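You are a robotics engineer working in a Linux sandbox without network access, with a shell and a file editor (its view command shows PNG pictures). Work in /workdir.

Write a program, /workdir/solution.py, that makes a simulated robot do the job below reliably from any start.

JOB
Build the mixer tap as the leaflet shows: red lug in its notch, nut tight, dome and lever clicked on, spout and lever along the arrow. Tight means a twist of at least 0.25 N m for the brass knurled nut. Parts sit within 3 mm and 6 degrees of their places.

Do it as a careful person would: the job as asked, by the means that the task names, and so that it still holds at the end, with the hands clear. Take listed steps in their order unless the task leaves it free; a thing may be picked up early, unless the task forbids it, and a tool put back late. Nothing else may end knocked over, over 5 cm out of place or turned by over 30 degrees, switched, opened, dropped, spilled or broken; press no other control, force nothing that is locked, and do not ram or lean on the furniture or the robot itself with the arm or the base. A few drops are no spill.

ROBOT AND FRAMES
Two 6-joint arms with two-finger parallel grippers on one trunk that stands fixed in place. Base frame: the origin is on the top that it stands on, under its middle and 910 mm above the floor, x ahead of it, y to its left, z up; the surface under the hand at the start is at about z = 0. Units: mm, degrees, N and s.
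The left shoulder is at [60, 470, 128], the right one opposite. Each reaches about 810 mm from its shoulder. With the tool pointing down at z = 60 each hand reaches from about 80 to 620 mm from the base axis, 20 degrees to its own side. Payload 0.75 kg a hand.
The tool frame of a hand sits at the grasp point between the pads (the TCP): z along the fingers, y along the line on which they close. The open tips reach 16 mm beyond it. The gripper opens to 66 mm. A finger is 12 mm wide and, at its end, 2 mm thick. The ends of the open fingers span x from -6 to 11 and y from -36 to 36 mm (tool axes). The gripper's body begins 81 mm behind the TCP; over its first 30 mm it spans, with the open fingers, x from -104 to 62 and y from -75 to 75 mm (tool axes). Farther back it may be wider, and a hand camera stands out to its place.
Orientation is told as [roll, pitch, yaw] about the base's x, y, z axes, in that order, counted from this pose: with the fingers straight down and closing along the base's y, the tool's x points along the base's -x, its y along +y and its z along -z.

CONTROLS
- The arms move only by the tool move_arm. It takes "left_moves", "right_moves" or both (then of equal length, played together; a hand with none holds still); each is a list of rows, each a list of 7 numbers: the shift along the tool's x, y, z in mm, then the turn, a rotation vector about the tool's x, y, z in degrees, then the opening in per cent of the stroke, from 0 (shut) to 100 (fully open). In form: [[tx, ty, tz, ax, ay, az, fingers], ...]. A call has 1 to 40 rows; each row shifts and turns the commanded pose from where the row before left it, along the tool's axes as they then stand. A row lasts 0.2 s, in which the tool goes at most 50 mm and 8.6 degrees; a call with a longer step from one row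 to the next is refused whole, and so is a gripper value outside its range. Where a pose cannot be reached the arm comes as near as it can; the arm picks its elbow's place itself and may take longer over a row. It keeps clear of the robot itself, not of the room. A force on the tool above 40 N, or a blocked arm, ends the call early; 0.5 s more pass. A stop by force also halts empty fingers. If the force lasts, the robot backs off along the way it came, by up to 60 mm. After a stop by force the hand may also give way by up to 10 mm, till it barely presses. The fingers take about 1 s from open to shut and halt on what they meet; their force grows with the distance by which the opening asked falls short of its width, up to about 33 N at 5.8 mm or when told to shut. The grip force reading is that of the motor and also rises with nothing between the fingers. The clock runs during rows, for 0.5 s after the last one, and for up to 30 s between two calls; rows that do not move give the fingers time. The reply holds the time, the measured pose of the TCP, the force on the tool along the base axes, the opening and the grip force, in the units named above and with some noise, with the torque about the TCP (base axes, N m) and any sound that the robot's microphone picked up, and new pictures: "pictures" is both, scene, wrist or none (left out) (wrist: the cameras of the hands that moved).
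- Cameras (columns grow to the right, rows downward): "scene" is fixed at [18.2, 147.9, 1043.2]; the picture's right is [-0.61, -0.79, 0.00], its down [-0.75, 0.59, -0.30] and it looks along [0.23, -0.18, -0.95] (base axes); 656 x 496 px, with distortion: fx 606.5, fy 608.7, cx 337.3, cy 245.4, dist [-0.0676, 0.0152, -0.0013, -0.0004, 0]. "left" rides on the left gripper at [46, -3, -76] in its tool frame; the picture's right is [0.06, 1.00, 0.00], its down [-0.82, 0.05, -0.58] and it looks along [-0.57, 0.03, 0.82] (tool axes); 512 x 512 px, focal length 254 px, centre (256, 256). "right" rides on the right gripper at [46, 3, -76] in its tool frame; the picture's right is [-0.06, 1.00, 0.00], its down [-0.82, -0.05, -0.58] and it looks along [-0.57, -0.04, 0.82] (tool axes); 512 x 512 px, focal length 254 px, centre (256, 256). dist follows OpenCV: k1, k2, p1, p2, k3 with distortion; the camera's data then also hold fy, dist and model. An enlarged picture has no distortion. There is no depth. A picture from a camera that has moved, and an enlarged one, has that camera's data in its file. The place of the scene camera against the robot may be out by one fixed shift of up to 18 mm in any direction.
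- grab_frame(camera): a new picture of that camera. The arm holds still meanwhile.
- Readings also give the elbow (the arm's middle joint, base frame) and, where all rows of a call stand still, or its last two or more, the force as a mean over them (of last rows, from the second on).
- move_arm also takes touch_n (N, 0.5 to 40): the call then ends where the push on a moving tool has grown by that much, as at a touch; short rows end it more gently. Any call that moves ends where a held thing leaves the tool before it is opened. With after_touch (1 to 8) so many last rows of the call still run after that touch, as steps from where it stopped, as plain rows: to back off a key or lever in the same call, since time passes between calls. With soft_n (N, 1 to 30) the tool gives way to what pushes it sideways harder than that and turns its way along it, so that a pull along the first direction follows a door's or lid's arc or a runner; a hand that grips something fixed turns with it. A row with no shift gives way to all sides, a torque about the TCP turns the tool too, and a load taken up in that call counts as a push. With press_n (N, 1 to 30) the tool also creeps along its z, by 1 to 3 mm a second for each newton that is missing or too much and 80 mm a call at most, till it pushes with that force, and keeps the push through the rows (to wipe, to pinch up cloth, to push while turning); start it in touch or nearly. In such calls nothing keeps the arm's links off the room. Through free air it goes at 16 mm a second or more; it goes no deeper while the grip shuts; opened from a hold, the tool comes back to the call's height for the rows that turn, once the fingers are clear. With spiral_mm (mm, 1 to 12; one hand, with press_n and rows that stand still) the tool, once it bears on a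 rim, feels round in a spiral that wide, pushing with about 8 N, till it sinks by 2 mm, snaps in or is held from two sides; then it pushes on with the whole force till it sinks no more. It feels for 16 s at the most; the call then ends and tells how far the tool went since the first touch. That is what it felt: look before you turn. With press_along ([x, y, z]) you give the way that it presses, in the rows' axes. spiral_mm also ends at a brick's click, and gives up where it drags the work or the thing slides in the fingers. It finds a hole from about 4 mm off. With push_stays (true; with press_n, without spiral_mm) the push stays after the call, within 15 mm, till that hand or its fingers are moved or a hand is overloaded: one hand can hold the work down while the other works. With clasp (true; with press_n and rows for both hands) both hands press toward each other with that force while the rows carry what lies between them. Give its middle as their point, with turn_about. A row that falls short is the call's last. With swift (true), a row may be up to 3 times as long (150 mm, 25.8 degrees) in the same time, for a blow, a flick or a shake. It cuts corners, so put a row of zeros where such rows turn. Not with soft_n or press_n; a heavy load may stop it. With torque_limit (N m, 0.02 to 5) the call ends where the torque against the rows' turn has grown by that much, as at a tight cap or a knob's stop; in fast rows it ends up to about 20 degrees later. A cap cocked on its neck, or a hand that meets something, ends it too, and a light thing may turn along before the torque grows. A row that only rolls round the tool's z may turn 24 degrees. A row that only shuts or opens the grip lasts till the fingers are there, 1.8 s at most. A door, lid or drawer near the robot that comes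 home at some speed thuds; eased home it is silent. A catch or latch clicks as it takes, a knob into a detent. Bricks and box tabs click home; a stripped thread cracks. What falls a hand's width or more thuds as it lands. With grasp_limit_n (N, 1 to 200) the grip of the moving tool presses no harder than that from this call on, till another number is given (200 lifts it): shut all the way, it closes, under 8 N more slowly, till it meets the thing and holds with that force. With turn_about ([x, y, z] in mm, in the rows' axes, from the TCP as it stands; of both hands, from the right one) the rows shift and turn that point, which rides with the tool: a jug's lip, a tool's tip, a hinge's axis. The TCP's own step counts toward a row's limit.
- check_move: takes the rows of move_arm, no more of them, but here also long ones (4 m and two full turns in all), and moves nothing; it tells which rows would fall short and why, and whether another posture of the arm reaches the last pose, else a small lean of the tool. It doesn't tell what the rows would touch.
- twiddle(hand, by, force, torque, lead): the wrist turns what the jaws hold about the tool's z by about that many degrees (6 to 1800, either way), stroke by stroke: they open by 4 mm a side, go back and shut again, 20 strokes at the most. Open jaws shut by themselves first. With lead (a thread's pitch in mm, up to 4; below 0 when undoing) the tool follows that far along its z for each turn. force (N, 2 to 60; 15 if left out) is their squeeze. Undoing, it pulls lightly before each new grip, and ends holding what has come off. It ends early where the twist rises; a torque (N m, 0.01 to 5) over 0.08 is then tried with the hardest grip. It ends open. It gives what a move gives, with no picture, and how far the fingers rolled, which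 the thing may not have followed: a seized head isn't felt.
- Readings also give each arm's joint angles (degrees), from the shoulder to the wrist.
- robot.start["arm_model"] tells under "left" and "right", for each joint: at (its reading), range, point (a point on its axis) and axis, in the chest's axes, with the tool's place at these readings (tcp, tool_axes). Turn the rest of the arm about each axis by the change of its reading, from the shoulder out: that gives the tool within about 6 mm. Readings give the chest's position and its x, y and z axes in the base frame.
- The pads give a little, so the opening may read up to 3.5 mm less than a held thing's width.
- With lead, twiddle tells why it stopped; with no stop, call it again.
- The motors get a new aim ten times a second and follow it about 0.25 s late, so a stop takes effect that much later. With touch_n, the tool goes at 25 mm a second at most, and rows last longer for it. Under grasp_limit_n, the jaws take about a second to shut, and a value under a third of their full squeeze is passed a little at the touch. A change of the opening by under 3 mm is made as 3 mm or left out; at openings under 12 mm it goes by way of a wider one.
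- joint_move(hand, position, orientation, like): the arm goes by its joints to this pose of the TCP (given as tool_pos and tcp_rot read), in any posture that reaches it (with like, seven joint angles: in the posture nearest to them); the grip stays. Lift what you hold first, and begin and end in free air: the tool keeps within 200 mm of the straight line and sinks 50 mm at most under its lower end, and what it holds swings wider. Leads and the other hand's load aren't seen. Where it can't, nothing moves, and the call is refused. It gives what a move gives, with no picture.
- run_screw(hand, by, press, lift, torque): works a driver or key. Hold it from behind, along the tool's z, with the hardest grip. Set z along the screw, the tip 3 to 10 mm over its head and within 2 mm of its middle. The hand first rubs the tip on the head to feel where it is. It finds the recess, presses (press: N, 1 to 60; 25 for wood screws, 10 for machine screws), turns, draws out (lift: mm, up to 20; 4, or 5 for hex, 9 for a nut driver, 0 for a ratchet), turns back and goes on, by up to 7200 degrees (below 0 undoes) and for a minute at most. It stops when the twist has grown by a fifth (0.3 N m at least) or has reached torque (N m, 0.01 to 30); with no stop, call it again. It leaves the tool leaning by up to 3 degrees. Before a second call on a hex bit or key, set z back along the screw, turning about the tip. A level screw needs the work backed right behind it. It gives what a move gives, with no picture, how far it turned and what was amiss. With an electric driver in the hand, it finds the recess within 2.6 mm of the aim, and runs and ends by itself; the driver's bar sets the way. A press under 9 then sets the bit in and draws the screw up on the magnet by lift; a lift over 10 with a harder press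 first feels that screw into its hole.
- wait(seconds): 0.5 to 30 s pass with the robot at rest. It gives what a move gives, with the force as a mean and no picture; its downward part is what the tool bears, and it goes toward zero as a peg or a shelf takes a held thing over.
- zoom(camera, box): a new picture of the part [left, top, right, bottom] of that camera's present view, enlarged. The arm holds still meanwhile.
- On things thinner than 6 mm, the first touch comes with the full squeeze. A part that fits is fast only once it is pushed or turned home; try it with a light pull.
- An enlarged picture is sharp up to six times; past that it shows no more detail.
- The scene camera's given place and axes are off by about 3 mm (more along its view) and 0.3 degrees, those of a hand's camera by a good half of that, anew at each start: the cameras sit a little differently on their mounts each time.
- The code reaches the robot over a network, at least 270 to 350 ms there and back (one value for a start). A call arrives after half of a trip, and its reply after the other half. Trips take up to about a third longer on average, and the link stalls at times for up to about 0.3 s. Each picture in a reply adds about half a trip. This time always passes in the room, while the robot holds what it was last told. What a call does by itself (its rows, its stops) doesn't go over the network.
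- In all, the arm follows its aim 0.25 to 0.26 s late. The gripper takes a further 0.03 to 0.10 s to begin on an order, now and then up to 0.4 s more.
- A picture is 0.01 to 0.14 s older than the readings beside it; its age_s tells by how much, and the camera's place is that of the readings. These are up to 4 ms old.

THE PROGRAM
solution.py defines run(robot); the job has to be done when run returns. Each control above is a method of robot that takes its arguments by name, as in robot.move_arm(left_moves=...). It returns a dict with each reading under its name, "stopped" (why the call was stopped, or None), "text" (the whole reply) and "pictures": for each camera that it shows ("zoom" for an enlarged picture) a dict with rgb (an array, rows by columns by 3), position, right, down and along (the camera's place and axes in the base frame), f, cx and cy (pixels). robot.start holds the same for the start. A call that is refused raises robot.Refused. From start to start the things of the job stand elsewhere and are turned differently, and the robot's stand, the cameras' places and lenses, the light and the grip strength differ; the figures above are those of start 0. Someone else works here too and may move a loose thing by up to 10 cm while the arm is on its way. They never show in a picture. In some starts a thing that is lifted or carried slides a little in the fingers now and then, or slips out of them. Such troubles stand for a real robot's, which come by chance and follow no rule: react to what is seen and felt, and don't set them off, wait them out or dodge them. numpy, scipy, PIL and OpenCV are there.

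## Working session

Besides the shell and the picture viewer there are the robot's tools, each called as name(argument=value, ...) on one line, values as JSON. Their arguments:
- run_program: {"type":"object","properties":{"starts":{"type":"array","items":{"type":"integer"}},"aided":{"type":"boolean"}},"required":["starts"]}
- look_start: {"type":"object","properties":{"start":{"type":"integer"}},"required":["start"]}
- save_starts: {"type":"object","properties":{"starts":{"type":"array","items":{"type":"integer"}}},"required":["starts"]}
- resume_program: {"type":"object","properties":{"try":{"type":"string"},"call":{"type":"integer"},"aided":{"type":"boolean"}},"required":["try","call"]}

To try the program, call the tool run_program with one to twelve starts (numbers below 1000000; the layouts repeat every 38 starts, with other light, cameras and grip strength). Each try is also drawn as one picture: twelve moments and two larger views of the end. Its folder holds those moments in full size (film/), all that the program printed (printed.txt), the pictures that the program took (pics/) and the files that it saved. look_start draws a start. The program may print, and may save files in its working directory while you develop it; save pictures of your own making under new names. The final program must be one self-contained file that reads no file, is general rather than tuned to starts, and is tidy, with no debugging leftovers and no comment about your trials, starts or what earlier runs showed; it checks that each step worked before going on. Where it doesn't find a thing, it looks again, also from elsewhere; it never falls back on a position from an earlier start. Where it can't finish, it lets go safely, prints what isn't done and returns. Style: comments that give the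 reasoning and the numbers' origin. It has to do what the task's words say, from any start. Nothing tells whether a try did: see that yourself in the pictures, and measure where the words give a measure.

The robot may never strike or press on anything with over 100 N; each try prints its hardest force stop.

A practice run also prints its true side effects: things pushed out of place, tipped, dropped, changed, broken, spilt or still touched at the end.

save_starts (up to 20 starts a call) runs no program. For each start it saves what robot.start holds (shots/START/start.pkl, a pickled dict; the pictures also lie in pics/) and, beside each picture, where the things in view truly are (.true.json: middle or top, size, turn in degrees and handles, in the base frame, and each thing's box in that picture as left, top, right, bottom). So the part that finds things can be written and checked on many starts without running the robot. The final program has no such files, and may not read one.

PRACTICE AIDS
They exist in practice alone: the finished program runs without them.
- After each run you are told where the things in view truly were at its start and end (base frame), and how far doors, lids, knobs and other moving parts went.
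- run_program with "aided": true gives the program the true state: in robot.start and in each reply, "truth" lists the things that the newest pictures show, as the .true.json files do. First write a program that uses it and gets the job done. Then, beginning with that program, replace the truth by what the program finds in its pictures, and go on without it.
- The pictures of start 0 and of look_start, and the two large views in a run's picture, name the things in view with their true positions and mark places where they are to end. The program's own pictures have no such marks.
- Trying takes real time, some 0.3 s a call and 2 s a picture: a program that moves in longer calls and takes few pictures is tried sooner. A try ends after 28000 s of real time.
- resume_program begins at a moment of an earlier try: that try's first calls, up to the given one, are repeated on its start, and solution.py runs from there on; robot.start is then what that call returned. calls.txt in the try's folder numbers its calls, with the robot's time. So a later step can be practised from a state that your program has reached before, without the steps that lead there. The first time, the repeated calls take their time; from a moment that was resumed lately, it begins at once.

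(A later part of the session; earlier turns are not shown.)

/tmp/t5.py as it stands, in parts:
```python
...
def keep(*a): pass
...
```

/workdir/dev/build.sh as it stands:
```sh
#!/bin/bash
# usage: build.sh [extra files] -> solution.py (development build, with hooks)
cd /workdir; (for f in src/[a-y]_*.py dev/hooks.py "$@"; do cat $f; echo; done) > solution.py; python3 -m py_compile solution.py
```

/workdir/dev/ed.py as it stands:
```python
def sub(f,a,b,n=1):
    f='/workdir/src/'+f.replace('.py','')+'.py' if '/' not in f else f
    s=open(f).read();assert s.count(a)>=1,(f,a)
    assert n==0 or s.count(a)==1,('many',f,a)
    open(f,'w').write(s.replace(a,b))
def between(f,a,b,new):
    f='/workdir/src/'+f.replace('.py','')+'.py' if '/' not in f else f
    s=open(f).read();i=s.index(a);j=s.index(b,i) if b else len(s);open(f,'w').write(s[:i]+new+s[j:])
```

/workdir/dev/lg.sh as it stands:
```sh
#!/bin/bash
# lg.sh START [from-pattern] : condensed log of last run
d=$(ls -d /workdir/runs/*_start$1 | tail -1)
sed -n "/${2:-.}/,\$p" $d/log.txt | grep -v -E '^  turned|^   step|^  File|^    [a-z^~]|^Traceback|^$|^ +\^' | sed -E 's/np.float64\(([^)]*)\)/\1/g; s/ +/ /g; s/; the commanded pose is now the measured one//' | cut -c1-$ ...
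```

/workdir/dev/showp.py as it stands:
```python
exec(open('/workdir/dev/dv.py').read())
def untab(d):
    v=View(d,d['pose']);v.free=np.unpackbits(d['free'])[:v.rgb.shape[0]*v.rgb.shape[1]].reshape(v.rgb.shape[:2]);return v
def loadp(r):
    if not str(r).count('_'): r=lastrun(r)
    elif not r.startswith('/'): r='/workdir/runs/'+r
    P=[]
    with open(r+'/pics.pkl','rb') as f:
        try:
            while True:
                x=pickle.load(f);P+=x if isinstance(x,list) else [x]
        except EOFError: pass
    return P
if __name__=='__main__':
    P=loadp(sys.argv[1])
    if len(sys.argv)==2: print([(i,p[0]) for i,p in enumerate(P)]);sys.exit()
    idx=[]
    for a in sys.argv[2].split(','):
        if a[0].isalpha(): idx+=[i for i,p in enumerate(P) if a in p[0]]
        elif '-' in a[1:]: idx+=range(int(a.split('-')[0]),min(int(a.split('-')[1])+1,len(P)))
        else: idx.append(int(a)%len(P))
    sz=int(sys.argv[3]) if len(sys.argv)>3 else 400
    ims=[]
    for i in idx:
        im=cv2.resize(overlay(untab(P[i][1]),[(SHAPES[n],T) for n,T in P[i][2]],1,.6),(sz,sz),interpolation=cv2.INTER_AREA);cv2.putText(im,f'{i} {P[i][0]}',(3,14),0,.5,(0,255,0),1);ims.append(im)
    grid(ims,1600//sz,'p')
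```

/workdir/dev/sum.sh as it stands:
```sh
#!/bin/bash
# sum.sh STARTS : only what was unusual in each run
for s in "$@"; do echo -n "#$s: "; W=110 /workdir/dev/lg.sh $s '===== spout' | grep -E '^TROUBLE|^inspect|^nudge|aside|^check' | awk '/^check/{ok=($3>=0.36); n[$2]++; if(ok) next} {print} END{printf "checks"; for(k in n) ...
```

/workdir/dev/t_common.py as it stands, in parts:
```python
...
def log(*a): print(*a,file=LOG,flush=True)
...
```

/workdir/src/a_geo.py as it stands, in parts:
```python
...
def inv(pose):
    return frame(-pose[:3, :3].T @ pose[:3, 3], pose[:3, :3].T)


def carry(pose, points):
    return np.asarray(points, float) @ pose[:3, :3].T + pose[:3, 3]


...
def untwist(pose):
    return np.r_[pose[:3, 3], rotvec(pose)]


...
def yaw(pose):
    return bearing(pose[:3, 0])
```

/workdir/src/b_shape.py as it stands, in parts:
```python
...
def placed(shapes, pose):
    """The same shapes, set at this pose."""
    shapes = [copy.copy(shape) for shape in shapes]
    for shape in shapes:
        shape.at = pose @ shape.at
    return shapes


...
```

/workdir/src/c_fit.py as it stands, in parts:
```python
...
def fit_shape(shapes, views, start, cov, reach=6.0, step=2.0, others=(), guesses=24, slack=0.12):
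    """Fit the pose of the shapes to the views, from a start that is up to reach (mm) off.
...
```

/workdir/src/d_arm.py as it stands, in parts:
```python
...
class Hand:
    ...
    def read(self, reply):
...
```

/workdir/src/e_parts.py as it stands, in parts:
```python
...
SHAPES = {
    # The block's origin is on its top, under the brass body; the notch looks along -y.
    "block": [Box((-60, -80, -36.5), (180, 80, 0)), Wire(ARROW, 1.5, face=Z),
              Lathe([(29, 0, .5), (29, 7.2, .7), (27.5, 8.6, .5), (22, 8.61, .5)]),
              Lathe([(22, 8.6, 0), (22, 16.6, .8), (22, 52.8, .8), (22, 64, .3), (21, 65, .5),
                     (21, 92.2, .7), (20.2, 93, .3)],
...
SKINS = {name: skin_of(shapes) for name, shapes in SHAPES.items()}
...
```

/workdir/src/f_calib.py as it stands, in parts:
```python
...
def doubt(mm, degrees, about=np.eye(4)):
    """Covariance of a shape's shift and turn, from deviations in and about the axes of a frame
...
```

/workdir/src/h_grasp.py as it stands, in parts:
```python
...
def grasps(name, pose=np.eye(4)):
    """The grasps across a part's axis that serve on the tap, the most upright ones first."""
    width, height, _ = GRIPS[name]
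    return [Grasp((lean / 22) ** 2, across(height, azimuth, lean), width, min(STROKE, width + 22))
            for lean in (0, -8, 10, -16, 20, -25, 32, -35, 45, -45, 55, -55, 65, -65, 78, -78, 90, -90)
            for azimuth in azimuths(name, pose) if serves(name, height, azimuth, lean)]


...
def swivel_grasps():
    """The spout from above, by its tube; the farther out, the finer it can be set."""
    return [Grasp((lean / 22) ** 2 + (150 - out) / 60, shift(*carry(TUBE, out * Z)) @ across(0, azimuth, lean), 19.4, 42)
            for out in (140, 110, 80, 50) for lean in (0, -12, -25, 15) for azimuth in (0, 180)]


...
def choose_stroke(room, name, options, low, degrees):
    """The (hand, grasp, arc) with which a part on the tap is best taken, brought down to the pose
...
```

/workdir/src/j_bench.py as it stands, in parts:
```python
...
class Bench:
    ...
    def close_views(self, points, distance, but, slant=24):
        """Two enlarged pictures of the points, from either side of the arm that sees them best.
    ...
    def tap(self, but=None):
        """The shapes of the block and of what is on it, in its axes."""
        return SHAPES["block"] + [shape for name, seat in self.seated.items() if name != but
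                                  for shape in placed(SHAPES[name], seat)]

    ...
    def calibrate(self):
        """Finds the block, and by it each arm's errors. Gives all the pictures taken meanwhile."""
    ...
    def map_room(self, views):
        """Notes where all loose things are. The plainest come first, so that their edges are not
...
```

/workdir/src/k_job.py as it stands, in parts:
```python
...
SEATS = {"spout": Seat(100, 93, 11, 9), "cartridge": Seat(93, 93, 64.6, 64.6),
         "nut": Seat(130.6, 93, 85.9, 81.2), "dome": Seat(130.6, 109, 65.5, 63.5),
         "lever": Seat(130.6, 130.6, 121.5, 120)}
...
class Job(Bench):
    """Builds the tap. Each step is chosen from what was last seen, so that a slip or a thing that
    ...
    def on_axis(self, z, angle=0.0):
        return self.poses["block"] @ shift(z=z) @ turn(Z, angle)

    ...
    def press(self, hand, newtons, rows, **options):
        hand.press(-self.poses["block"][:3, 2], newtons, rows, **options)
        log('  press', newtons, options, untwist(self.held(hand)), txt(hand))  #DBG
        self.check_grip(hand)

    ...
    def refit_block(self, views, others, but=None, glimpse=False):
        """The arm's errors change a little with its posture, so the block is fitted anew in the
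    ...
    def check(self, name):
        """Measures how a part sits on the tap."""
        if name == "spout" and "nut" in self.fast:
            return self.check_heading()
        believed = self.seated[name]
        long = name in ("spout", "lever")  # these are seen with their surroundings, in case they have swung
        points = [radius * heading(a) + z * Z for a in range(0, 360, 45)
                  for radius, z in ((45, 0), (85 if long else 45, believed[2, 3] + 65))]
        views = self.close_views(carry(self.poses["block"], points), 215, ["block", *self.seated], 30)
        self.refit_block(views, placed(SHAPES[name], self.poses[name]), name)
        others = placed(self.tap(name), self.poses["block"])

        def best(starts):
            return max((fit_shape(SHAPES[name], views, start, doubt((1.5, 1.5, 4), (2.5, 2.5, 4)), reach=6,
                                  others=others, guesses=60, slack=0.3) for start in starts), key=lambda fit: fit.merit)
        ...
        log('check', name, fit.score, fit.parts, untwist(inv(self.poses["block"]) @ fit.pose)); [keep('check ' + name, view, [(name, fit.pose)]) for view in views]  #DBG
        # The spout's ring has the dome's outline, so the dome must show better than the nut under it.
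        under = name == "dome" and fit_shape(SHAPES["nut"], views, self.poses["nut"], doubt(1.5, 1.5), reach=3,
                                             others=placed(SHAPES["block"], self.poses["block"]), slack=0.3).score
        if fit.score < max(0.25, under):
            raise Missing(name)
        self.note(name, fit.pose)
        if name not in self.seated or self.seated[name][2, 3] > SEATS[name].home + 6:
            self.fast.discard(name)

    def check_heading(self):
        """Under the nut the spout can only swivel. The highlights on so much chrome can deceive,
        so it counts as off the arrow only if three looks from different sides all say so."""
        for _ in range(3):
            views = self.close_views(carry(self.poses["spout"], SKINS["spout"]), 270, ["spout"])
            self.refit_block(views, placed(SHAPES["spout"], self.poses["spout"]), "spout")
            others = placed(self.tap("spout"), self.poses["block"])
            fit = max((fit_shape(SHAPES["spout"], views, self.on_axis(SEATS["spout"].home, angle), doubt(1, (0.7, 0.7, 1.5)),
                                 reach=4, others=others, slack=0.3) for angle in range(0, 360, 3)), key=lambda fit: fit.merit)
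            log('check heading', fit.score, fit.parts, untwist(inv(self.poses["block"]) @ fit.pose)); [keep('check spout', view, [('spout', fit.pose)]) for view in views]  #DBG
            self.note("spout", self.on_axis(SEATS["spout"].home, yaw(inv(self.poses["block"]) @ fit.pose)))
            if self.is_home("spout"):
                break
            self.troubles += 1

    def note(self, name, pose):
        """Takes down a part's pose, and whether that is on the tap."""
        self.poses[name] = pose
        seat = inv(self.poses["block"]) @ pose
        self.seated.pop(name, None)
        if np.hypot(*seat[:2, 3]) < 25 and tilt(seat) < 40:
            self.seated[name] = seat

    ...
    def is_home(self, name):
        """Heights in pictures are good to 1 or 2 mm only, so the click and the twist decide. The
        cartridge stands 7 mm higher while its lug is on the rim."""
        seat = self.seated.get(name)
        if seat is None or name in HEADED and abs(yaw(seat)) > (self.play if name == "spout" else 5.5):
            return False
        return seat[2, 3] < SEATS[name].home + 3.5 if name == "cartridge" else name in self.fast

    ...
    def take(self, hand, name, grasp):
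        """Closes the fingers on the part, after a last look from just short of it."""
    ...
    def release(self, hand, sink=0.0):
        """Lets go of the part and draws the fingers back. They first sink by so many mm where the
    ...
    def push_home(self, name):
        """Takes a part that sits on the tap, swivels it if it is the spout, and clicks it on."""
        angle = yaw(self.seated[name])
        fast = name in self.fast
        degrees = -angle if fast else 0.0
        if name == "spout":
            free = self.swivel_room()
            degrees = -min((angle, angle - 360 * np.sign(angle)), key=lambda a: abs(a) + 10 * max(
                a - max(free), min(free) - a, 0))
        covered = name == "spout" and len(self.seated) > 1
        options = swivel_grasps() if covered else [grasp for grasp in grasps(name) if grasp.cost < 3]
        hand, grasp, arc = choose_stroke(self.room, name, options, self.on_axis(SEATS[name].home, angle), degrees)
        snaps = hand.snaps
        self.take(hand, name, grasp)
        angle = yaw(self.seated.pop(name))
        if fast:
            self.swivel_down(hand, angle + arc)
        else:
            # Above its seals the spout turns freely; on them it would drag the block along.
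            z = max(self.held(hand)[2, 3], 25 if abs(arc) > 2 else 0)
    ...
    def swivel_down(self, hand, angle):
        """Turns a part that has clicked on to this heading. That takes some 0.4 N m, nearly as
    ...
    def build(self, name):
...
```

```bash
cd /workdir; dev/sum.sh 94 95 96 97 98 99; for s in 94 95 96 97 98 99; do W=170 dev/lg.sh $s '===== lever' | grep 'check heading'; done; W=170 dev/lg.sh 94 '===== spout' | sed -n '1,/===== cartridge/p' | grep -v -E '^ (hang|refit|click)' | cut -c1-150
```

```text
#94: T:the robot keeps its arm from going there|I car 0.65 0.7 777 [146 357 32.] t1 y178|T:the robot keeps its arm from going there|I car 0.64 0.66 762 [146 357 33.] t1 y178|T:left hand: SLIP|I car 0.62 0.55 774 [247 295 27.] t89 y-99|C car aside inf None|I car 0.66 0.59 776 [247 295 28.] t89 y-103|nudge car 4.5 left 0 array[-88.63 -15.63]|I car 0.1 0.1 440 [160 279 31.] t108 y83|I car 0.66 0.66 456 [118 229 17.] t88 y55|T:left hand: SLIP|I nut 0.74 0.74 904 [269 328 22.] t18 y-83|checks hea:1 nut:2 car:2 spo:3 lev:1 dom:1|
#95: checks hea:1 nut:2 car:1 spo:1 lev:1 dom:1|
#96: T:Missingdome|I dome 0.18 0.13 467 [277 156 35.] t98 y-107|I dome 0.81 0.81 643 [234 83 36.] t0 y-89|checks hea:1 nut:2 car:1 spo:2 lev:1 dom:1|
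#97: checks hea:1 nut:2 car:1 spo:2 lev:1 dom:1|
#98: checks hea:1 nut:2 car:2 spo:2 lev:1 dom:1|
#99: T:Missinglever|I lever 0.05 0.05 680 [395 210 26.] t156 y-98|I lever 0.54 0.57 1077 [327 204 27.] t1 y-105|checks hea:1 nut:2 car:1 spo:2 lev:1 dom:1|
check heading 0.36 [(0.19, 293), (0.56, 350), (0.27, 206)] [-0.68 0.58 8.32 0.65 -0.32 -4.14]
check heading 0.41 [(0.31, 290), (0.44, 378), (0.47, 267)] [ 0.18 -0.08 9.83 0.4 -0.46 0.34]
check heading 0.5 [(0.48, 180), (0.5, 339), (0.5, 286)] [ 0.33 0.5 9.03 -0.72 -0.03 -0.73]
check heading 0.44 [(0.32, 152), (0.5, 423), (0.4, 182)] [ 0.88 -0.33 9.91 -0.26 0.47 -0.87]
check heading 0.49 [(0.4, 238), (0.58, 410), (0.43, 265)] [ 1.45 0.84 7.77 0.49 -0.44 -1. ]
check heading 0.44 [(0.36, 301), (0.56, 367), (0.3, 178)] [ 0.08 -0.55 9.02 -0.22 -0.28 -0.61]
===== spout 227.5 141.0
choose spout 4.32 ('right', 54.4, 'lean', 32, 'way', 0)
 shut spout t=258.0 gap=52.6 F=[ 2.2 0.9 -0.7] T=[-0.13 0.06 0.08]
 block 0.49 510 1 top moved [-0.58 -0.48 -1.02] [0.3 0.12 0.24]
 above [-0.65 0.71 96.5 0.15 0.26 0.01] t=285.6 gap=52.6 F=[-0.3 -0.9 -4.7] T=[ 0.23 -0.28 -0.01]
 press 5 {} [-0.77 -1.91 38.39 -0.54 0.71 -0.59] t=291.9 gap=52.6 F=[ 0.9 1. -1.5] T=[-0.04 -0.15 0.03]
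 press 5 {} [-0.7 -2.59 12.74 -0.86 0.45 -1.38] t=295.4 gap=52.6 F=[-0.2 -1. -0.4] T=[-0.36 0.11 0.17]
 press 1 {} [-0.63 -2.59 12.44 -0.86 0.36 -1.52] t=297.8 gap=52.6 F=[-0.4 -1.3 0.9] T=[-0.15 -0.17 0.01]
 block 0.42 1424 1 top moved [0.64 0.42 1.97] [ 0.12 -0.09 -0.39]
check spout 0.48 [(0.47, 550), (0.49, 166)] [ 0.47 0.26 11.92 0.14 -2.1 1.36]
stroke spout -1 60.75 ('left', 'lean', 0.0, 'arc', -1)
 shut spout t=331.8 gap=52.6 F=[ 2.1 -5. 1.1] T=[ 0. -0.04 -0.01]
 press 5 {} [ 0.47 0.34 8.94 0.21 -0.05 -4.37] t=337.6 gap=52.6 F=[ 0.2 -0.4 5.8] T=[-0.1 0.68 0.12]
 press 10 {} [ 0.36 0.78 8.85 0.71 0.01 -4.57] t=339.6 gap=52.6 F=[ 0.2 -0.5 10.9] T=[0.11 0.47 0.11]
 press 14 {} [ 0.49 1.45 8.77 1.31 -0.04 -4.77] t=341.7 gap=52.6 F=[-0.7 0.9 13.6] T=[0.25 0.31 0.07]
 press 18 {} [ 0.63 1.88 8.69 1.81 -0.08 -4.97] t=343.7 gap=52.6 F=[-1.3 2.5 17.5] T=[0.34 0.23 0.1 ]
 !! t=345.8 gap=52.6 F=[-2.8 5.8 22.2] T=[0.09 0.19 0.11] None ['heard: snap']
 press 22 {} [ 0.57 1.58 7.61 2.11 -0.11 -5.07] t=345.8 gap=52.6 F=[-2.8 5.8 22.2] T=[0.09 0.19 0.11]
 press 1 {} [ 0.17 0.79 7.57 0.94 0.29 -4.97] t=348.2 gap=52.6 F=[-2.9 7.5 6. ] T=[-0.31 0.14 0.05]
 block 0.49 1868 1 top moved [ 0.27 0.52 -0.87] [-0.63 -0.15 -0.11]
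check spout 0.57 [(0.61, 576), (0.59, 278), (0.34, 120)] [-0.08 -0.24 8.74 0.13 -0.04 -4.35]
stroke spout 4 63.13 ('right', 'lean', 0.0, 'arc', 4)
 shut spout t=391.6 gap=52.6 F=[ 0.4 -0.1 1.6] T=[ 0.49 -0.31 0.02]
 press 10 {'turned': -4.346048854723733, 'about': array([252.78, -19.82, 67.99])} [-1.84 -2.3 9.72 -0.88 0.47 -3.59] t=394.3 gap=52.6 F=[ 0.2 3.5 14.3
 press 10 {'turned': -4.336996010203393, 'about': array([252.78, -19.82, 67.99])} [-1.82 -2.72 9.75 -1.13 0.42 -2.89] t=396.9 gap=52.6 F=[-0.2 3. 10.5
 press 10 {'turned': -3.642303141374157, 'about': array([252.78, -19.82, 67.99])} [-2.01 -3.52 9.5 -1.41 0.38 -1.8 ] t=399.4 gap=53.0 F=[-1.6 1.6 13.9
 press 10 {'turned': -2.547828759462277, 'about': array([252.78, -19.82, 67.99])} [-1.56 -7.01 9.42 -1.67 0.68 5.29] t=401.6 gap=54.2 F=[ 1. 6.5 12.2]
 press 10 {'turned': 4.537530087316753, 'about': array([252.78, -19.82, 67.99])} [-1.56 -7.16 9.42 -1.68 0.69 5.49] t=404.3 gap=54.2 F=[-0.3 4.8 10.4]
 press 10 {'turned': 4.737541184523394, 'about': array([252.78, -19.82, 67.99])} [-1.93 -7.5 9.21 -1.25 1.01 3.69] t=406.9 gap=53.8 F=[-1.2 1.6 10.6] 
 press 10 {'turned': 2.9328928006746082, 'about': array([252.78, -19.82, 67.99])} [-2.59 -8.65 9.28 -1.28 1.23 1.28] t=409.2 gap=53.4 F=[ 0. 2.5 10.9]
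 press 1 {} [-2.18 -8.27 9.23 -0.97 0.79 0.61] t=411.6 gap=53.4 F=[-0.2 1.2 3.8] T=[ 0.19 -0.1 0.17]
 block 0.39 1617 1 top moved [-0.28 -0.3 0.86] [0.6 0.11 0.15]
check spout 0.46 [(0.44, 550), (0.54, 163)] [ 1.22 0.3 9.73 0.1 -1.7 -1.98]
===== cartridge 378.1 424.6
```

```bash
cd /workdir; grep -n -E ' 3(2[5-9]|3[0-9])\.[0-9]' runs/035_start94/calls.txt | cut -c1-260 | head; W=170 dev/lg.sh 94 '===== spout' | sed -n '1,/===== cartridge/p' | grep -E '^ refit' | cut -c1-150; for s in $(seq 76 99); do echo -n "$s: "; W=170 dev/lg.sh $s '===== spout' | sed -n '1,/===== cartridge/p' | grep -E '^check spout|^stroke|^ press 1 ' | sed -E 's/\[\(.*\)\] //; s/ t=.*//' | awk '/^stroke/{printf "S(%s) ",$3} /^check/{gsub(/[\[\]]/,""); printf "C(z%.0f y%.1f) ",$(NF-3),$NF} /^ press/{gsub(/[\[\]]/,""); printf "p(y%.1f) ",$NF} END{print ""}'; done
```

```text
98:98 326.3 s move_arm
99:99 327.5 s move_arm
100:100 329.9 s move_arm
101:101 331.8 s move_arm
102:102 333.2 s move_arm
103:103 334.5 s move_arm
104:104 335.7 s move_arm
105:105 337.6 s move_arm
106:106 339.6 s move_arm
 refit spout 0.55 534 0 [ 2.27 -2.18 0.56 -1.06 -0.45 0.96]
 refit spout 0.6 472 0 [ 0.21 -0.96 -0.69 0.56 0.05 1.54]
 refit spout 0.64 469 0 [-0.24 0.49 0.33 1.66 0.37 -1.46]
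 refit spout 0.56 319 1 [-0.79 -3.51 -2.8 -3.19 2.19 -4.06]
 refit spout 0.5 266 0 [-0.95 -1.18 1.47 0.03 -0.31 0.75]
76: C(z28 y-77.2) S(77) p(y-0.5) C(z8 y-0.7) 
77: p(y58.9) C(z9 y58.3) S(-58) p(y1.4) C(z9 y1.4) 
78: C(z12 y-4.9) S(5) p(y1.4) C(z9 y1.5) 
79: p(y-0.4) C(z9 y-1.4) 
80: C(z49 y-1.6) S(2) p(y0.1) C(z9 y-0.4) 
81: C(z66 y3.0) S(-3) p(y-1.7) C(z9 y-2.8) 
82: C(z56 y-60.7) S(61) p(y1.1) C(z9 y0.6) 
83: C(z56 y0.8) S(-1) p(y-0.2) C(z10 y1.0) S(0) p(y1.1) C(z9 y0.6) 
84: p(y90.0) C(z9 y89.4) S(-89) p(y0.4) C(z9 y-0.2) 
85: C(z49 y1.1) S(-1) p(y-0.6) C(z9 y-1.9) 
86: C(z65 y1.2) S(-1) p(y0.7) C(z8 y1.6) 
87: p(y0.9) C(z10 y0.1) S(0) p(y-1.3) C(z8 y-0.8) 
88: C(z44 y1.8) S(-2) p(y-1.1) C(z11 y-1.3) 
89: p(y-0.2) C(z8 y0.1) 
90: C(z49 y43.0) S(-43) p(y-0.2) C(z9 y0.1) 
91: C(z24 y-2.2) S(2) p(y-1.1) C(z10 y-0.6) 
92: C(z49 y-2.5) S(2) p(y-1.1) C(z8 y-0.1) 
93: C(z33 y-1.6) S(2) p(y-0.9) C(z9 y-0.5) 
94: p(y-1.5) C(z12 y1.4) S(-1) p(y-5.0) C(z9 y-4.3) S(4) p(y0.6) C(z10 y-2.0) 
95: p(y0.3) C(z10 y1.1) 
96: C(z27 y-76.0) S(76) p(y-1.0) C(z10 y-0.9) 
97: p(y-45.6) C(z10 y-45.0) S(45) p(y-1.2) C(z8 y-0.9) 
98: C(z18 y-104.8) S(105) p(y-0.7) C(z10 y-1.6) 
99: p(y-0.2) C(z10 y-0.8) S(1) p(y1.0) C(z8 y0.1) 
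```

```bash
cd /workdir; cat dev/spoutonly.py; cat dev/chaos.py | head -40; python3 - <<'E'
exec(open('/workdir/dev/ed.py').read())
sub('k_job','''        if name == "spout" and "nut" in self.fast:
            return self.check_heading()
''','''        if name == "spout" and "nut" in self.fast:
            # Under the nut it can only swivel. The highlights on so much chrome can deceive, so the
            # finished tap is touched only if three looks from different sides all call for it.
            return self.check_heading(SEATS[name].home, 3)
''')
sub('k_job','''            self.fast.discard(name)

    def check_heading(self):
        """Under the nut the spout can only swivel. The highlights on so much chrome can deceive,
        so it counts as off the arrow only if three looks from different sides all say so."""
        for _ in range(3):
''','''            self.fast.discard(name)
        elif name == "spout":
            self.check_heading(self.seated[name][2, 3], 1)

    def check_heading(self, z, looks):
        """Measures the heading of a spout that is down on the body, to a degree, by its whole length."""
        for _ in range(looks):
''')
sub('k_job','''self.on_axis(SEATS["spout"].home, angle), doubt(1, (0.7, 0.7, 1.5)),''','''self.on_axis(z, angle), doubt(1, (0.7, 0.7, 1.5)),''')
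sub('k_job','''self.note("spout", self.on_axis(SEATS["spout"].home, yaw(''','''self.note("spout", self.on_axis(z, yaw(''')
sub('k_job','''            if self.is_home("spout"):
                break
            self.troubles += 1
''','''            if self.is_home("spout"):
                break
            self.troubles += looks > 1
''')
sub('k_job','''        covered = name == "spout" and len(self.seated) > 1
        options = swivel_grasps() if covered else [grasp for grasp in grasps(name) if grasp.cost < 3]
''','''        options = swivel_grasps() if fast and name == "spout" else [grasp for grasp in grasps(name) if grasp.cost < 3]
''')
E
```

```text
# development only: builds the spout alone, with a deliberate error of aim at the first try
ERR=[(4.5,0),(-4.5,0),(0,4.5),(0,-4.5),(3.5,3.5),(-3.5,-3.5)]
_hang=Job.hang
def hang(self,hand,angle):
    if not getattr(self,'erred',0):
        self.erred=1
        e=ERR[int(self.robot.start['left_tool_pos'][0]*10)%6];log('HOOK aim error',e)
        B=self.poses['block'];self.set_block(B@shift(*carry(turn(Z,angle),(*e,0))))
        hand.settle(self.on_axis(96,angle)@inv(hand.hold),.8,hand.hold[:3,3])
    return _hang(self,hand,angle)
Job.hang=hang
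def _run(self):
    self.map_room(self.calibrate());log('===== spout');self.build('spout')
Job.run=_run
# development only: lets each listed part fall once on its way to the tap, to practise the recovery
DROP={'cartridge':1,'nut':1,'dome':1,'lever':1}
_hover=Job.hover
def hover(self,hand,angle,t):
    n=hand.load
    if DROP.get(n):
        DROP[n]-=1
        rng=np.random.default_rng(int(hand.reply['time_s']*10))
        goal=self.on_axis(SEATS[n].clear+12,angle)@inv(hand.hold);f=rng.uniform(0.1,0.6)
        at=hand.pose[:3,3]*(1-f)+goal[:3,3]*f;at[2]=rng.uniform(130,170)
        reach=Reach(self.room,hand,margin=10)
        for k in range(300):
            P=frame(at)@turn(Z,rng.uniform(0,360))@turn(Y,rng.uniform(-85,85))@turn(X,rng.uniform(-60,60))@DOWN
            if tilt(P@hand.hold)>95-k/4 and reach.cost([P])<6 and clear_of(self.room.solids([n]),carry(P@hand.hold,SKINS[n])).min()>20: break
        else: P=frame(at,hand.pose[:3,:3])
        self.go(hand,P);log('CHAOS drop',n,at,tilt(P@hand.hold))
        hand.grip(STROKE);hand.line(shift(z=20)@hand.pose@shift(z=-20),10);hand.grip(0)
        raise Trouble('the held thing left the tool')
    return _hover(self,hand,angle,t)
Job.hover=hover
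```

```bash
cd /workdir; python3 - <<'E'
exec(open('/workdir/dev/ed.py').read())
between('k_job','''        if name == "spout" and "nut" in self.fast:''','''        believed = self.seated[name]''','''        if name == "spout" and "nut" in self.fast:
            # Under the nut it can only swivel. The highlights on so much chrome can deceive, so the
            # finished tap is touched only if three looks from different sides all call for it.
            for _ in range(3):
                self.check_heading(SEATS[name].home)
                if self.is_home(name):
                    break
                self.troubles += 1
            return
''')
between('k_job','''            self.check_heading(self.seated[name][2, 3], 1)''','''    def note(self, name, pose):''','''            self.check_heading(self.seated[name][2, 3])

    def check_heading(self, z):
        """Measures the heading of a spout that is down on the body, to a degree, by its whole length."""
        views = self.close_views(carry(self.poses["spout"], SKINS["spout"]), 270, ["spout"])
        self.refit_block(views, placed(SHAPES["spout"], self.poses["spout"]), "spout")
        others = placed(self.tap("spout"), self.poses["block"])
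        fit = max((fit_shape(SHAPES["spout"], views, self.on_axis(z, angle), doubt(1, (0.7, 0.7, 1.5)), reach=4,
                             others=others, slack=0.3) for angle in range(0, 360, 3)), key=lambda fit: fit.merit)
        log('check heading', fit.score, fit.parts, untwist(inv(self.poses["block"]) @ fit.pose)); [keep('check spout', view, [('spout', fit.pose)]) for view in views]  #DBG
        self.note("spout", self.on_axis(z, yaw(inv(self.poses["block"]) @ fit.pose)))

''')
E
sed -n '/def check(self, name)/,/def note/p' src/k_job.py | grep -v DBG | head -70
cat > dev/swivel.py <<'E'
# development only: builds the spout alone, then swivels it off on purpose and has it corrected
def _run(self):
    self.map_room(self.calibrate());log('===== spout');self.build('spout')
    for off in (5,-6,12):
        log('HOOK off by',off)
        hand,grasp,arc=choose_stroke(self.room,'spout',swivel_grasps(),self.poses['spout'],off)
        self.take(hand,'spout',grasp);a=yaw(self.seated.pop('spout'));self.swivel_down(hand,a+off);self.press(hand,1,8);self.release(hand)
        self.play=3.0;self.check('spout');self.build('spout')
Job.run=_run
E
dev/build.sh dev/swivel.py
```

```text
    def check(self, name):
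        """Measures how a part sits on the tap."""
        if name == "spout" and "nut" in self.fast:
            # Under the nut it can only swivel. The highlights on so much chrome can deceive, so the
            # finished tap is touched only if three looks from different sides all call for it.
            for _ in range(3):
                self.check_heading(SEATS[name].home)
                if self.is_home(name):
                    break
                self.troubles += 1
            return
        believed = self.seated[name]
        long = name in ("spout", "lever")  # these are seen with their surroundings, in case they have swung
        points = [radius * heading(a) + z * Z for a in range(0, 360, 45)
                  for radius, z in ((45, 0), (85 if long else 45, believed[2, 3] + 65))]
        views = self.close_views(carry(self.poses["block"], points), 215, ["block", *self.seated], 30)
        self.refit_block(views, placed(SHAPES[name], self.poses[name]), name)
        others = placed(self.tap(name), self.poses["block"])

        def best(starts):
            return max((fit_shape(SHAPES[name], views, start, doubt((1.5, 1.5, 4), (2.5, 2.5, 4)), reach=6,
                                  others=others, guesses=60, slack=0.3) for start in starts), key=lambda fit: fit.merit)

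        heights = np.arange(SEATS[name].home, max(believed[2, 3], SEATS[name].home) + (45 if name == "spout" else 12), 8)
        fit = best([self.poses[name]] + [self.on_axis(z, yaw(believed)) for z in heights])
        if long and fit.weakest < 0.35:
            fit = best(fit.pose @ turn(Z, angle) for angle in range(0, 360, 6))
            fit = best([fit.pose] + [self.on_axis(z, yaw(inv(self.poses["block"]) @ fit.pose)) for z in heights])
        if name == "cartridge":
            start, red = lug_turned(views, fit.pose, others)
            if red > 0.15:
                fit = fit_shape(SHAPES[name], views, start, doubt(1, (1, 1, 3)), reach=3, others=others, slack=0.3)
        # The spout's ring has the dome's outline, so the dome must show better than the nut under it.
        under = name == "dome" and fit_shape(SHAPES["nut"], views, self.poses["nut"], doubt(1.5, 1.5), reach=3,
                                             others=placed(SHAPES["block"], self.poses["block"]), slack=0.3).score
        if fit.score < max(0.25, under):
            raise Missing(name)
        self.note(name, fit.pose)
        if name not in self.seated or self.seated[name][2, 3] > SEATS[name].home + 6:
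            self.fast.discard(name)
        elif name == "spout":
            self.check_heading(self.seated[name][2, 3])

    def check_heading(self, z):
        """Measures the heading of a spout that is down on the body, to a degree, by its whole length."""
        views = self.close_views(carry(self.poses["spout"], SKINS["spout"]), 270, ["spout"])
        self.refit_block(views, placed(SHAPES["spout"], self.poses["spout"]), "spout")
        others = placed(self.tap("spout"), self.poses["block"])
        fit = max((fit_shape(SHAPES["spout"], views, self.on_axis(z, angle), doubt(1, (0.7, 0.7, 1.5)), reach=4,
                             others=others, slack=0.3) for angle in range(0, 360, 3)), key=lambda fit: fit.merit)
        self.note("spout", self.on_axis(z, yaw(inv(self.poses["block"]) @ fit.pose)))

    def note(self, name, pose):
```

run_program(starts=[94,86,84,90])

```text
start 94: the program ran to its end; ended at 1313 s after 456 calls; force stops 0; side effects: none; picture: runs/036_start94/film.png
truly, at the start (base frame, mm): tap body block middle [208.0, -57.0, 84.0], turned -139.0 degrees; tap cartridge middle [143.0, 357.0, 33.0], turned 178.0 degrees; swivel spout middle [260.0, -262.0, 30.0], turned 88.0 degrees; brass knurled nut middle [265.0, 335.0, 20.0], turned 74.0 degrees; chrome dome cover middle [296.0, 171.0, 36.0], turned -97.0 degrees; tap lever middle [427.0, 308.0, 15.0], turned -28.0 degrees; tap parts board middle [266.0, -22.0, 40.0], turned -97.0 degrees; tap leaflet middle [599.0, -57.0, 133.0], turned -92.0 degrees
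truly, at the end (base frame, mm): tap body block middle [191.0, -36.0, 80.0], turned 172.0 degrees; tap cartridge middle [143.0, 357.0, 33.0], turned 178.0 degrees; swivel spout middle [164.0, -30.0, 129.0], turned 171.0 degrees; brass knurled nut middle [290.0, 332.0, 19.0], turned 120.0 degrees; chrome dome cover middle [337.0, 152.0, 36.0], turned -100.0 degrees; tap lever middle [423.0, 307.0, 19.0], turned -14.0 degrees
The tap is built.

start 86: the program ran to its end; ended at 536 s after 190 calls; force stops 0; side effects: none; picture: runs/036_start86/film.png
truly, at the start (base frame, mm): tap body block middle [277.0, -82.0, 84.0], turned 61.0 degrees; tap cartridge middle [184.0, 117.0, 42.0], turned -111.0 degrees; swivel spout middle [230.0, -308.0, 30.0], turned -14.0 degrees; brass knurled nut middle [223.0, 298.0, 19.0], turned -91.0 degrees; chrome dome cover middle [283.0, 111.0, 36.0], turned 89.0 degrees; tap lever middle [338.0, 367.0, 19.0], turned 121.0 degrees; tap parts board middle [296.0, -62.0, 40.0], turned -90.0 degrees; tap leaflet middle [597.0, -79.0, 133.0], turned -102.0 degrees
truly, at the end (base frame, mm): tap body block middle [252.0, -74.0, 84.0], turned 75.0 degrees; tap cartridge middle [184.0, 117.0, 42.0], turned -111.0 degrees; swivel spout middle [258.0, -49.0, 133.0], turned 75.0 degrees; brass knurled nut middle [223.0, 298.0, 19.0], turned -91.0 degrees; chrome dome cover middle [283.0, 112.0, 36.0], turned 89.0 degrees; tap lever middle [338.0, 367.0, 19.0], turned 121.0 degrees
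The tap is built.

start 84: the program ran to its end; ended at 617 s after 211 calls; force stops 0; side effects: none; picture: runs/036_start84/film.png
truly, at the start (base frame, mm): tap body block middle [291.0, 25.0, 84.0], turned 3.0 degrees; tap cartridge middle [192.0, 220.0, 42.0], turned 84.0 degrees; swivel spout middle [289.0, -304.0, 26.0], turned 99.0 degrees; brass knurled nut middle [278.0, 250.0, 23.0], turned 39.0 degrees; chrome dome cover middle [178.0, -105.0, 36.0], turned 5.0 degrees; tap lever middle [271.0, 335.0, 14.0], turned 1.0 degrees; tap parts board middle [263.0, -28.0, 40.0], turned -97.0 degrees; tap leaflet middle [604.0, -84.0, 133.0], turned -86.0 degrees
truly, at the end (base frame, mm): tap body block middle [294.0, 52.0, 84.0], turned 16.0 degrees; tap cartridge middle [192.0, 220.0, 42.0], turned 85.0 degrees; swivel spout middle [319.0, 59.0, 133.0], turned 16.0 degrees; brass knurled nut middle [279.0, 250.0, 23.0], turned 39.0 degrees; chrome dome cover middle [178.0, -105.0, 36.0], turned 5.0 degrees; tap lever middle [271.0, 336.0, 14.0], turned 1.0 degrees
The tap is built.

start 90: the program ran to its end; ended at 832 s after 288 calls; force stops 0; side effects: none; picture: runs/036_start90/film.png
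truly, at the start (base frame, mm): tap body block middle [290.0, 28.0, 84.0], turned -180.0 degrees; tap cartridge middle [174.0, 222.0, 42.0], turned -89.0 degrees; swivel spout middle [325.0, -190.0, 30.0], turned 119.0 degrees; brass knurled nut middle [335.0, 261.0, 23.0], turned -65.0 degrees; chrome dome cover middle [153.0, 359.0, 32.0], turned -68.0 degrees; tap lever middle [451.0, 281.0, 28.0], turned -16.0 degrees; tap parts board middle [293.0, 12.0, 40.0], turned -91.0 degrees; tap leaflet middle [590.0, -26.0, 133.0], turned -94.0 degrees
truly, at the end (base frame, mm): tap body block middle [282.0, 9.0, 84.0], turned -171.0 degrees; tap cartridge middle [175.0, 221.0, 42.0], turned -89.0 degrees; swivel spout middle [257.0, 4.0, 133.0], turned -171.0 degrees; brass knurled nut middle [336.0, 260.0, 23.0], turned -65.0 degrees; chrome dome cover middle [154.0, 359.0, 32.0], turned -68.0 degrees; tap lever middle [452.0, 280.0, 28.0], turned -16.0 degrees
The tap is built.
```

```bash
cd /workdir; for s in 86 84 90 94; do echo "== $s"; W=170 dev/lg.sh $s '===== spout' | grep -E '^check heading|^stroke|^HOOK|^TROUBLE|turned|top moved' | sed -E 's/\[\(.*\)\] //; s/, .about.: array\([^)]*\)//; s/ t=[0-9.]+//' | awk '/^ block/{ if($4>1 || $NF+0>1.5 || $NF+0<-1.5) print; next} {print}' | cut -c1-140 | head -34; done
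```

```text
== 86
stroke spout 0 57.91 ('right', 'lean', 0.0, 'arc', 0)
check heading 0.52 [ 0.47 -0.74 8.38 -0.37 0.17 0.23]
HOOK off by 5
stroke spout 5 59.42 ('right', 'lean', 12.0, 'arc', 5)
 press 10 {'turned': -5.0} [ 0.22 -4.1 4.91 -0.32 -1.15 1.7 ] gap=20.4 F=[ 2.3 -0.9 11.8] T=[-0.07 0.16 -0.43]
 press 10 {'turned': -4.416750485166432} [ 0.88 -8.93 3.8 -0.46 -1.58 3.46] gap=20.8 F=[ 3.2 -3.5 5.4] T=[ 0.23 0.02 -0
 press 10 {'turned': -2.656315583931047} [ 1.62 -14.76 2.72 -0.89 -1.93 5.46] gap=21.2 F=[ 5.5 -2.1 7.2] T=[ 0.24 -0.06
 press 10 {'turned': -0.6419263559311901} [ 1.79 -16.82 2.42 -1.02 -1.95 6.24] gap=21.2 F=[ 7.9 0.1 13.9] T=[-0.03 0.09
check heading 0.55 [0.37 0.2 7.57 0.41 0.25 0.62]
HOOK off by -6
stroke spout -6 60.43 ('right', 'lean', 12.0, 'arc', -6)
 press 10 {'turned': 6.0} [ 1.2 3.63 3.68 -0. -1.59 -1.16] gap=20.4 F=[-6.3 -4. 5. ] T=[-0.04 0. 0.33]
 press 10 {'turned': 3.7385534727554273} [ 2.41 7.99 2.1 0.26 -2.08 -2.71] gap=20.4 F=[-4.9 1.2 11.5] T=[-0.27 0.02 0.4
 press 10 {'turned': 2.1792979505785866} [ 3.34 12.5 1.12 0.5 -2.17 -4.46] gap=20.4 F=[-8.1 0.6 10.8] T=[-0.19 0. 0.5 ]
check heading 0.55 [ 0.53 -0.33 8.38 0.08 0.04 0.35]
HOOK off by 12
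stroke spout 12 66.39 ('right', 'lean', 12.0, 'arc', 12)
 press 10 {'turned': -12.0} [ 1.76 -16.04 2.85 -1.04 -1.8 5.92] gap=20.8 F=[ 8. 0.6 12.1] T=[-0.05 0.21 -0.57]
 press 10 {'turned': -7.15778991985033} [ 4.14 -26.94 0.31 -1.7 -2.55 11.04] gap=21.6 F=[10. 0.4 8.6] T=[ 0.22 -0.05 -0
 press 10 {'turned': -2.01066124255334} [ 4.98 -28.21 0.05 -1.74 -2.59 13.32] gap=22.0 F=[13.3 4.7 11.7] T=[ 0.08 0.13 
 block 0.5 2158 6 top moved [-4.77 10.27 -1.6 ] [-0.01 -0.12 13.41]
check heading 0.53 [-0.04 -0.16 7.97 -0.23 0.27 0.59]
== 84
check heading 0.48 [ 0.23 1.17 10.02 -0.01 -1.03 89.3 ]
stroke spout -89 147.81 ('left', 'lean', 0.0, 'arc', -89)
check heading 0.53 [-0.81 1.76 8.17 1.41 0.85 0.27]
HOOK off by 5
stroke spout 5 52.5 ('left', 'lean', 15.0, 'arc', 5)
 press 10 {'turned': -5.0} [ 1.85 -1.2 2.47 -1.94 -1.46 1.36] gap=20.5 F=[ 9.7 -13.6 9.9] T=[ 0.15 0.04 -0.31]
 press 10 {'turned': -3.4906761658605774} [ 2.04 -0.52 1.76 -2.11 -1.75 4.05] gap=20.5 F=[ 9.6 -12.5 11.6] T=[ 0.06 -0.1 -0
 press 10 {'turned': -0.7921371841180473} [ 2.31 0.49 1.66 -2.03 -1.78 4.76] gap=20.5 F=[ 11. -13.5 13. ] T=[ 0.23 0.05 -0.
 block 0.43 1961 6 top moved [-1.68 4.76 0.1 ] [ 0.03 -0.05 5.84]
check heading 0.5 [0.54 2.51 9.28 1.48 0.1 0.26]
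HOOK off by -6
stroke spout -6 58.93 ('left', 'lean', 12.0, 'arc', -6)
 press 10 {'turned': 6.0} [ 6.53 1.34 6.47 -0.3 0.04 -4.37] gap=20.2 F=[-9.4 16. 11.7] T=[0.18 0.08 0.12]
 press 10 {'turned': 1.410592445281992} [ 8.01 1.44 6.89 -0.34 0.21 -5.55] gap=20.2 F=[-7.9 13.5 13.6] T=[0.34 0.02 0.14]
 block 0.38 1872 6 top moved [ 7.92 -1.21 0.41] [-0.14 0.11 -5.23]
check heading 0.53 [-0.36 2.13 8.47 1.3 0.81 0.24]
HOOK off by 12
stroke spout 12 60.24 ('left', 'lean', 12.0, 'arc', 12)
 press 10 {'turned': -12.0} [ 3.19 -1.2 0.97 -3.2 -2.08 8.91] gap=20.5 F=[ 10.9 -12.3 11. ] T=[ 0.22 0.07 -0.36]
 press 10 {'turned': -3.603602254669994} [ 4.14 0.37 0.02 -3.19 -2.34 12.73] gap=20.5 F=[ 8.8 -11.3 12. ] T=[ 0.24 0.07 -0
 block 0.39 2050 6 top moved [-1.87 10.25 0.34] [-0.14 0.19 11.59]
check heading 0.51 [ 0.94 1.82 8.46 1.31 -0.65 0.83]
== 90
TROUBLE Trouble('the spout does not go down')
stroke spout -76 123.62 ('left', 'lean', 16.0, 'arc', -76)
check heading 0.56 [ 0.38 0. 9.13 -0.13 0.03 155.98]
stroke spout -156 181.43 ('left', 'lean', 25.0, 'arc', -156)
TROUBLE Missing('spout')
check heading 0.54 [ 0.5 -0.03 8.67 0.44 0.03 0.63]
HOOK off by 5
stroke spout 5 61.18 ('left', 'lean', 0.0, 'arc', 5)
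 press 10 {'turned': -5.0} [ 3.72 -0.65 9.02 0.61 0.58 4.23] gap=20.2 F=[-4.6 15.8 12.3] T=[ 0.13 0.04 -0.23]
 press 10 {'turned': -1.6785177355411633} [4.68 0.28 8.68 0.48 0.49 6.06] gap=20.2 F=[-3.6 12.1 10.7] T=[ 0.13 0. -0.13]
 block 0.53 2107 6 top moved [-1.15 1.72 0.91] [-0.26 -1.12 5.01]
check heading 0.53 [ 0.42 -0.04 8.69 0.45 -0.07 0.53]
HOOK off by -6
stroke spout -6 62.27 ('right', 'lean', 0.0, 'arc', -6)
 press 10 {'turned': 6.0} [ 2.82 -0.54 10.56 -0.17 1.11 -3.28] gap=20.2 F=[ -4.5 -16.7 12.9] T=[-0.08 -0.02 0.17]
 press 10 {'turned': 1.5296068510657221} [ 3.3 -0.99 10.12 -0.32 1.07 -4.57] gap=20.2 F=[ -4.6 -16.3 12.1] T=[-0.07 0.05 0
 block 0.46 1439 1 top moved [ 4.14 -4.49 -0.93] [-0.05 -0.18 -3.29]
check heading 0.57 [ 0.23 -0.07 8.33 -0.17 -0.15 0.33]
HOOK off by 12
stroke spout 12 67.8 ('left', 'lean', 0.0, 'arc', 12)
 press 10 {'turned': -12.0} [ 6.46 1.49 7.98 1.43 0.36 11.39] gap=19.8 F=[-5.8 15.2 9.7] T=[ 0.01 -0.14 -0.13]
 press 10 {'turned': -1.3148558350117412} [ 6.93 1.69 7.59 1.66 0.4 12.5 ] gap=19.8 F=[-6. 15.7 11.4] T=[ 0.13 -0.07 -0.13
 block 0.55 1525 6 top moved [ 4.08 7.84 -2.32] [-0.11 -0.32 9.22]
check heading 0.55 [ 0.35 -0.31 9.05 -0.17 0.03 -0.1 ]
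== 94
check heading 0.48 [ 0.2 -0.01 12.23 0.04 -0.01 -173.95]
stroke spout 174 230.3 ('right', 'lean', 0.0, 'arc', 174)
check heading 0.6 [ -0.17 -0.02 9.27 -0.78 -0.22 -36. ]
stroke spout 36 86.54 ('right', 'lean', 15.0, 'arc', 36)
TROUBLE Missing('spout')
check heading 0.64 [-0.25 -0.44 8.73 -0.78 0.07 -8.99]
stroke spout 9 66.26 ('right', 'lean', 0.0, 'arc', 9)
TROUBLE Missing('spout')
check heading 0.44 [ 0.5 0.07 8.59 -1.12 0.55 179.03]
stroke spout -179 212.2 ('right', 'lean', 15.0, 'arc', -179)
 press 10 {'turned': 20.0} [ -4.97 -16.14 0.35 3.65 0.37 165.12] gap=20.7 F=[ 8.1 22.2 11.3] T=[-0.2 -0.13 0.72]
 press 10 {'turned': 20.0} [ -0.49 -6.89 1.14 0.49 -2.8 145.21] gap=21.8 F=[ 3. 10. 10.6] T=[-0.09 -0.15 0.93]
 press 10 {'turned': 20.0} [ -0.62 -1.47 -0.05 -1.27 -4.35 124.94] gap=22.6 F=[ 8.3 11.8 13.1] T=[-0.49 0.12 0.93]
 press 10 {'turned': 20.0} [ 1.97 -4.25 -5.62 -3.52 -5.43 104.71] gap=24.6 F=[4.5 4.5 8.5] T=[-0.29 0.21 1.01]
TROUBLE Missing('spout')
 block 0.04 1413 6 top moved [-5.51 -2.26 0.02] [-0.11 0.11 -0.41]
TROUBLE Missing('block')
 block 0.31 2360 6 top moved [ 7.65 -2.53 -0.44] [-0.1 2.64 0.03]
check heading 0.39 [ -0.09 0.21 8.35 -0.01 -0.02 177.96]
stroke spout -178 220.16 ('right', 'lean', 0.0, 'arc', -178)
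 press 10 {'turned': 20.0} [ 1.92 -9.1 6.4 1.53 3.5 163.3 ] gap=21.4 F=[ 6.3 9.9 11.2] T=[-0.2 -0.19 0.8 ]
 press 10 {'turned': 20.0} [ 7.82 -7.2 4.95 2.19 0.15 145.3 ] gap=24.6 F=[ 6.5 10.7 11.6] T=[-0.5 -0.02 1.07]
TROUBLE Missing('spout')
TROUBLE Trouble("stopped in row 5 (right hand): the force on the tool changed by as much as was asked; the commanded pose now lies on the ro
TROUBLE Trouble("stopped in row 2 (right hand): the force on the tool changed by as much as was asked; the commanded pose now lies on the ro
TROUBLE Trouble("stopped in row 9 (right hand): the force on the tool changed by as much as was asked; the commanded pose now lies on the ro
 block 0.36 1523 6 top moved [-7.96 -7.28 1.73] [ 0.42 0.16 -0.47]
check heading 0.45 [ -0.18 0.27 9.39 0.76 -0.02 172.75]
stroke spout -173 215.5 ('right', 'lean', 15.0, 'arc', -173)
 press 10 {'turned': 20.0} [ -3.89 -7.72 4.85 1.13 1.2 154.01] gap=19.9 F=[ 3.4 3.4 10.2] T=[ 0.06 -0.09 0.22]
 press 10 {'turned': 20.0} [ -4.89 -2.45 -2.75 1.83 -1.71 135.39] gap=17.6 F=[ 4.1 2.4 11.1] T=[-0.03 -0.1 0.51]
 press 10 {'turned': 20.0} [ -5.27 1.52 -7.32 2.34 -3.9 115.54] gap=17.6 F=[ 4.1 -2.6 11.7] T=[-0.02 0.16 0.59]
 press 10 {'turned': 20.0} [-3.5 4.03 -9.25 2.82 -5.89 95.14] gap=17.6 F=[ 0.9 -12.1 12.7] T=[0.01 0.14 0.59]
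 press 10 {'turned': 20.0} [ 2.87 2.29 -10.64 2.43 -7.18 74.24] gap=17.2 F=[ -2.8 -14. 11.9] T=[0.13 0.03 0.2 ]
```

```bash
cd /workdir; for s in 90 94; do W=170 dev/lg.sh $s '===== spout' | grep -E '^check' | head -7; done; python3 - <<'E'
exec(open('/workdir/dev/showp.py').read().split("if __name__")[0])
for s in (90,94):
    P=loadp(str(s)); print([i for i,p in enumerate(P) if p[0]=='check spout'][:16])
E
```

```text
check spout 0.63 [(0.62, 782), (0.65, 168)] [-0.12 -1.18 63.91 -4.76 4.06 76.12]
check spout 0.61 [(0.64, 569), (0.53, 192)] [-0.07 -0.06 8.57 0.4 -0.08 -0.4 ]
check heading 0.56 [(0.58, 605), (0.0, 16)] [ 0.38 0. 9.13 -0.13 0.03 155.98]
check spout 0.6 [(0.61, 559), (0.57, 148)] [ 0.11 -0.01 8.74 0.44 0.09 0.49]
check heading 0.54 [(0.62, 573), (0.4, 336), (0.55, 218)] [ 0.5 -0.03 8.67 0.44 0.03 0.63]
check spout 0.65 [(0.63, 541), (0.71, 148)] [ 1.49 -0.55 8.35 -0.08 -0.88 5.66]
check heading 0.53 [(0.62, 571), (0.36, 345), (0.56, 223)] [ 0.42 -0.04 8.69 0.45 -0.07 0.53]
check spout 0.47 [(0.45, 555), (0.52, 163)] [ 0.05 -0.06 11.46 -0.39 -1.15 0.11]
check heading 0.48 [(0.51, 613), (0.0, 29)] [ 0.2 -0.01 12.23 0.04 -0.01 -173.95]
check spout 0.44 [(0.42, 592), (0.5, 322), (0.35, 122)] [ -0.9 0.11 10.44 0.44 0.15 177.78]
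check heading 0.6 [(0.64, 333), (0.0, 23)] [ -0.17 -0.02 9.27 -0.78 -0.22 -36. ]
check spout 0.45 [(0.45, 587), (0.47, 169)] [ 0.65 0.1 9.76 -2. 0.3 178.76]
check heading 0.64 [(0.67, 324), (0.0, 18)] [-0.25 -0.44 8.73 -0.78 0.07 -8.99]
check spout 0.54 [(0.51, 577), (0.66, 121)] [ 1.17 1.43 10.26 -3.07 -1.89 178.35]
[40, 41, 45, 46, 49, 50, 54, 55, 58, 59, 63, 64, 67, 68, 72, 73]
[16, 17, 20, 21, 25, 26, 29, 30, 34, 35, 38, 39, 43, 44, 47, 48]
```

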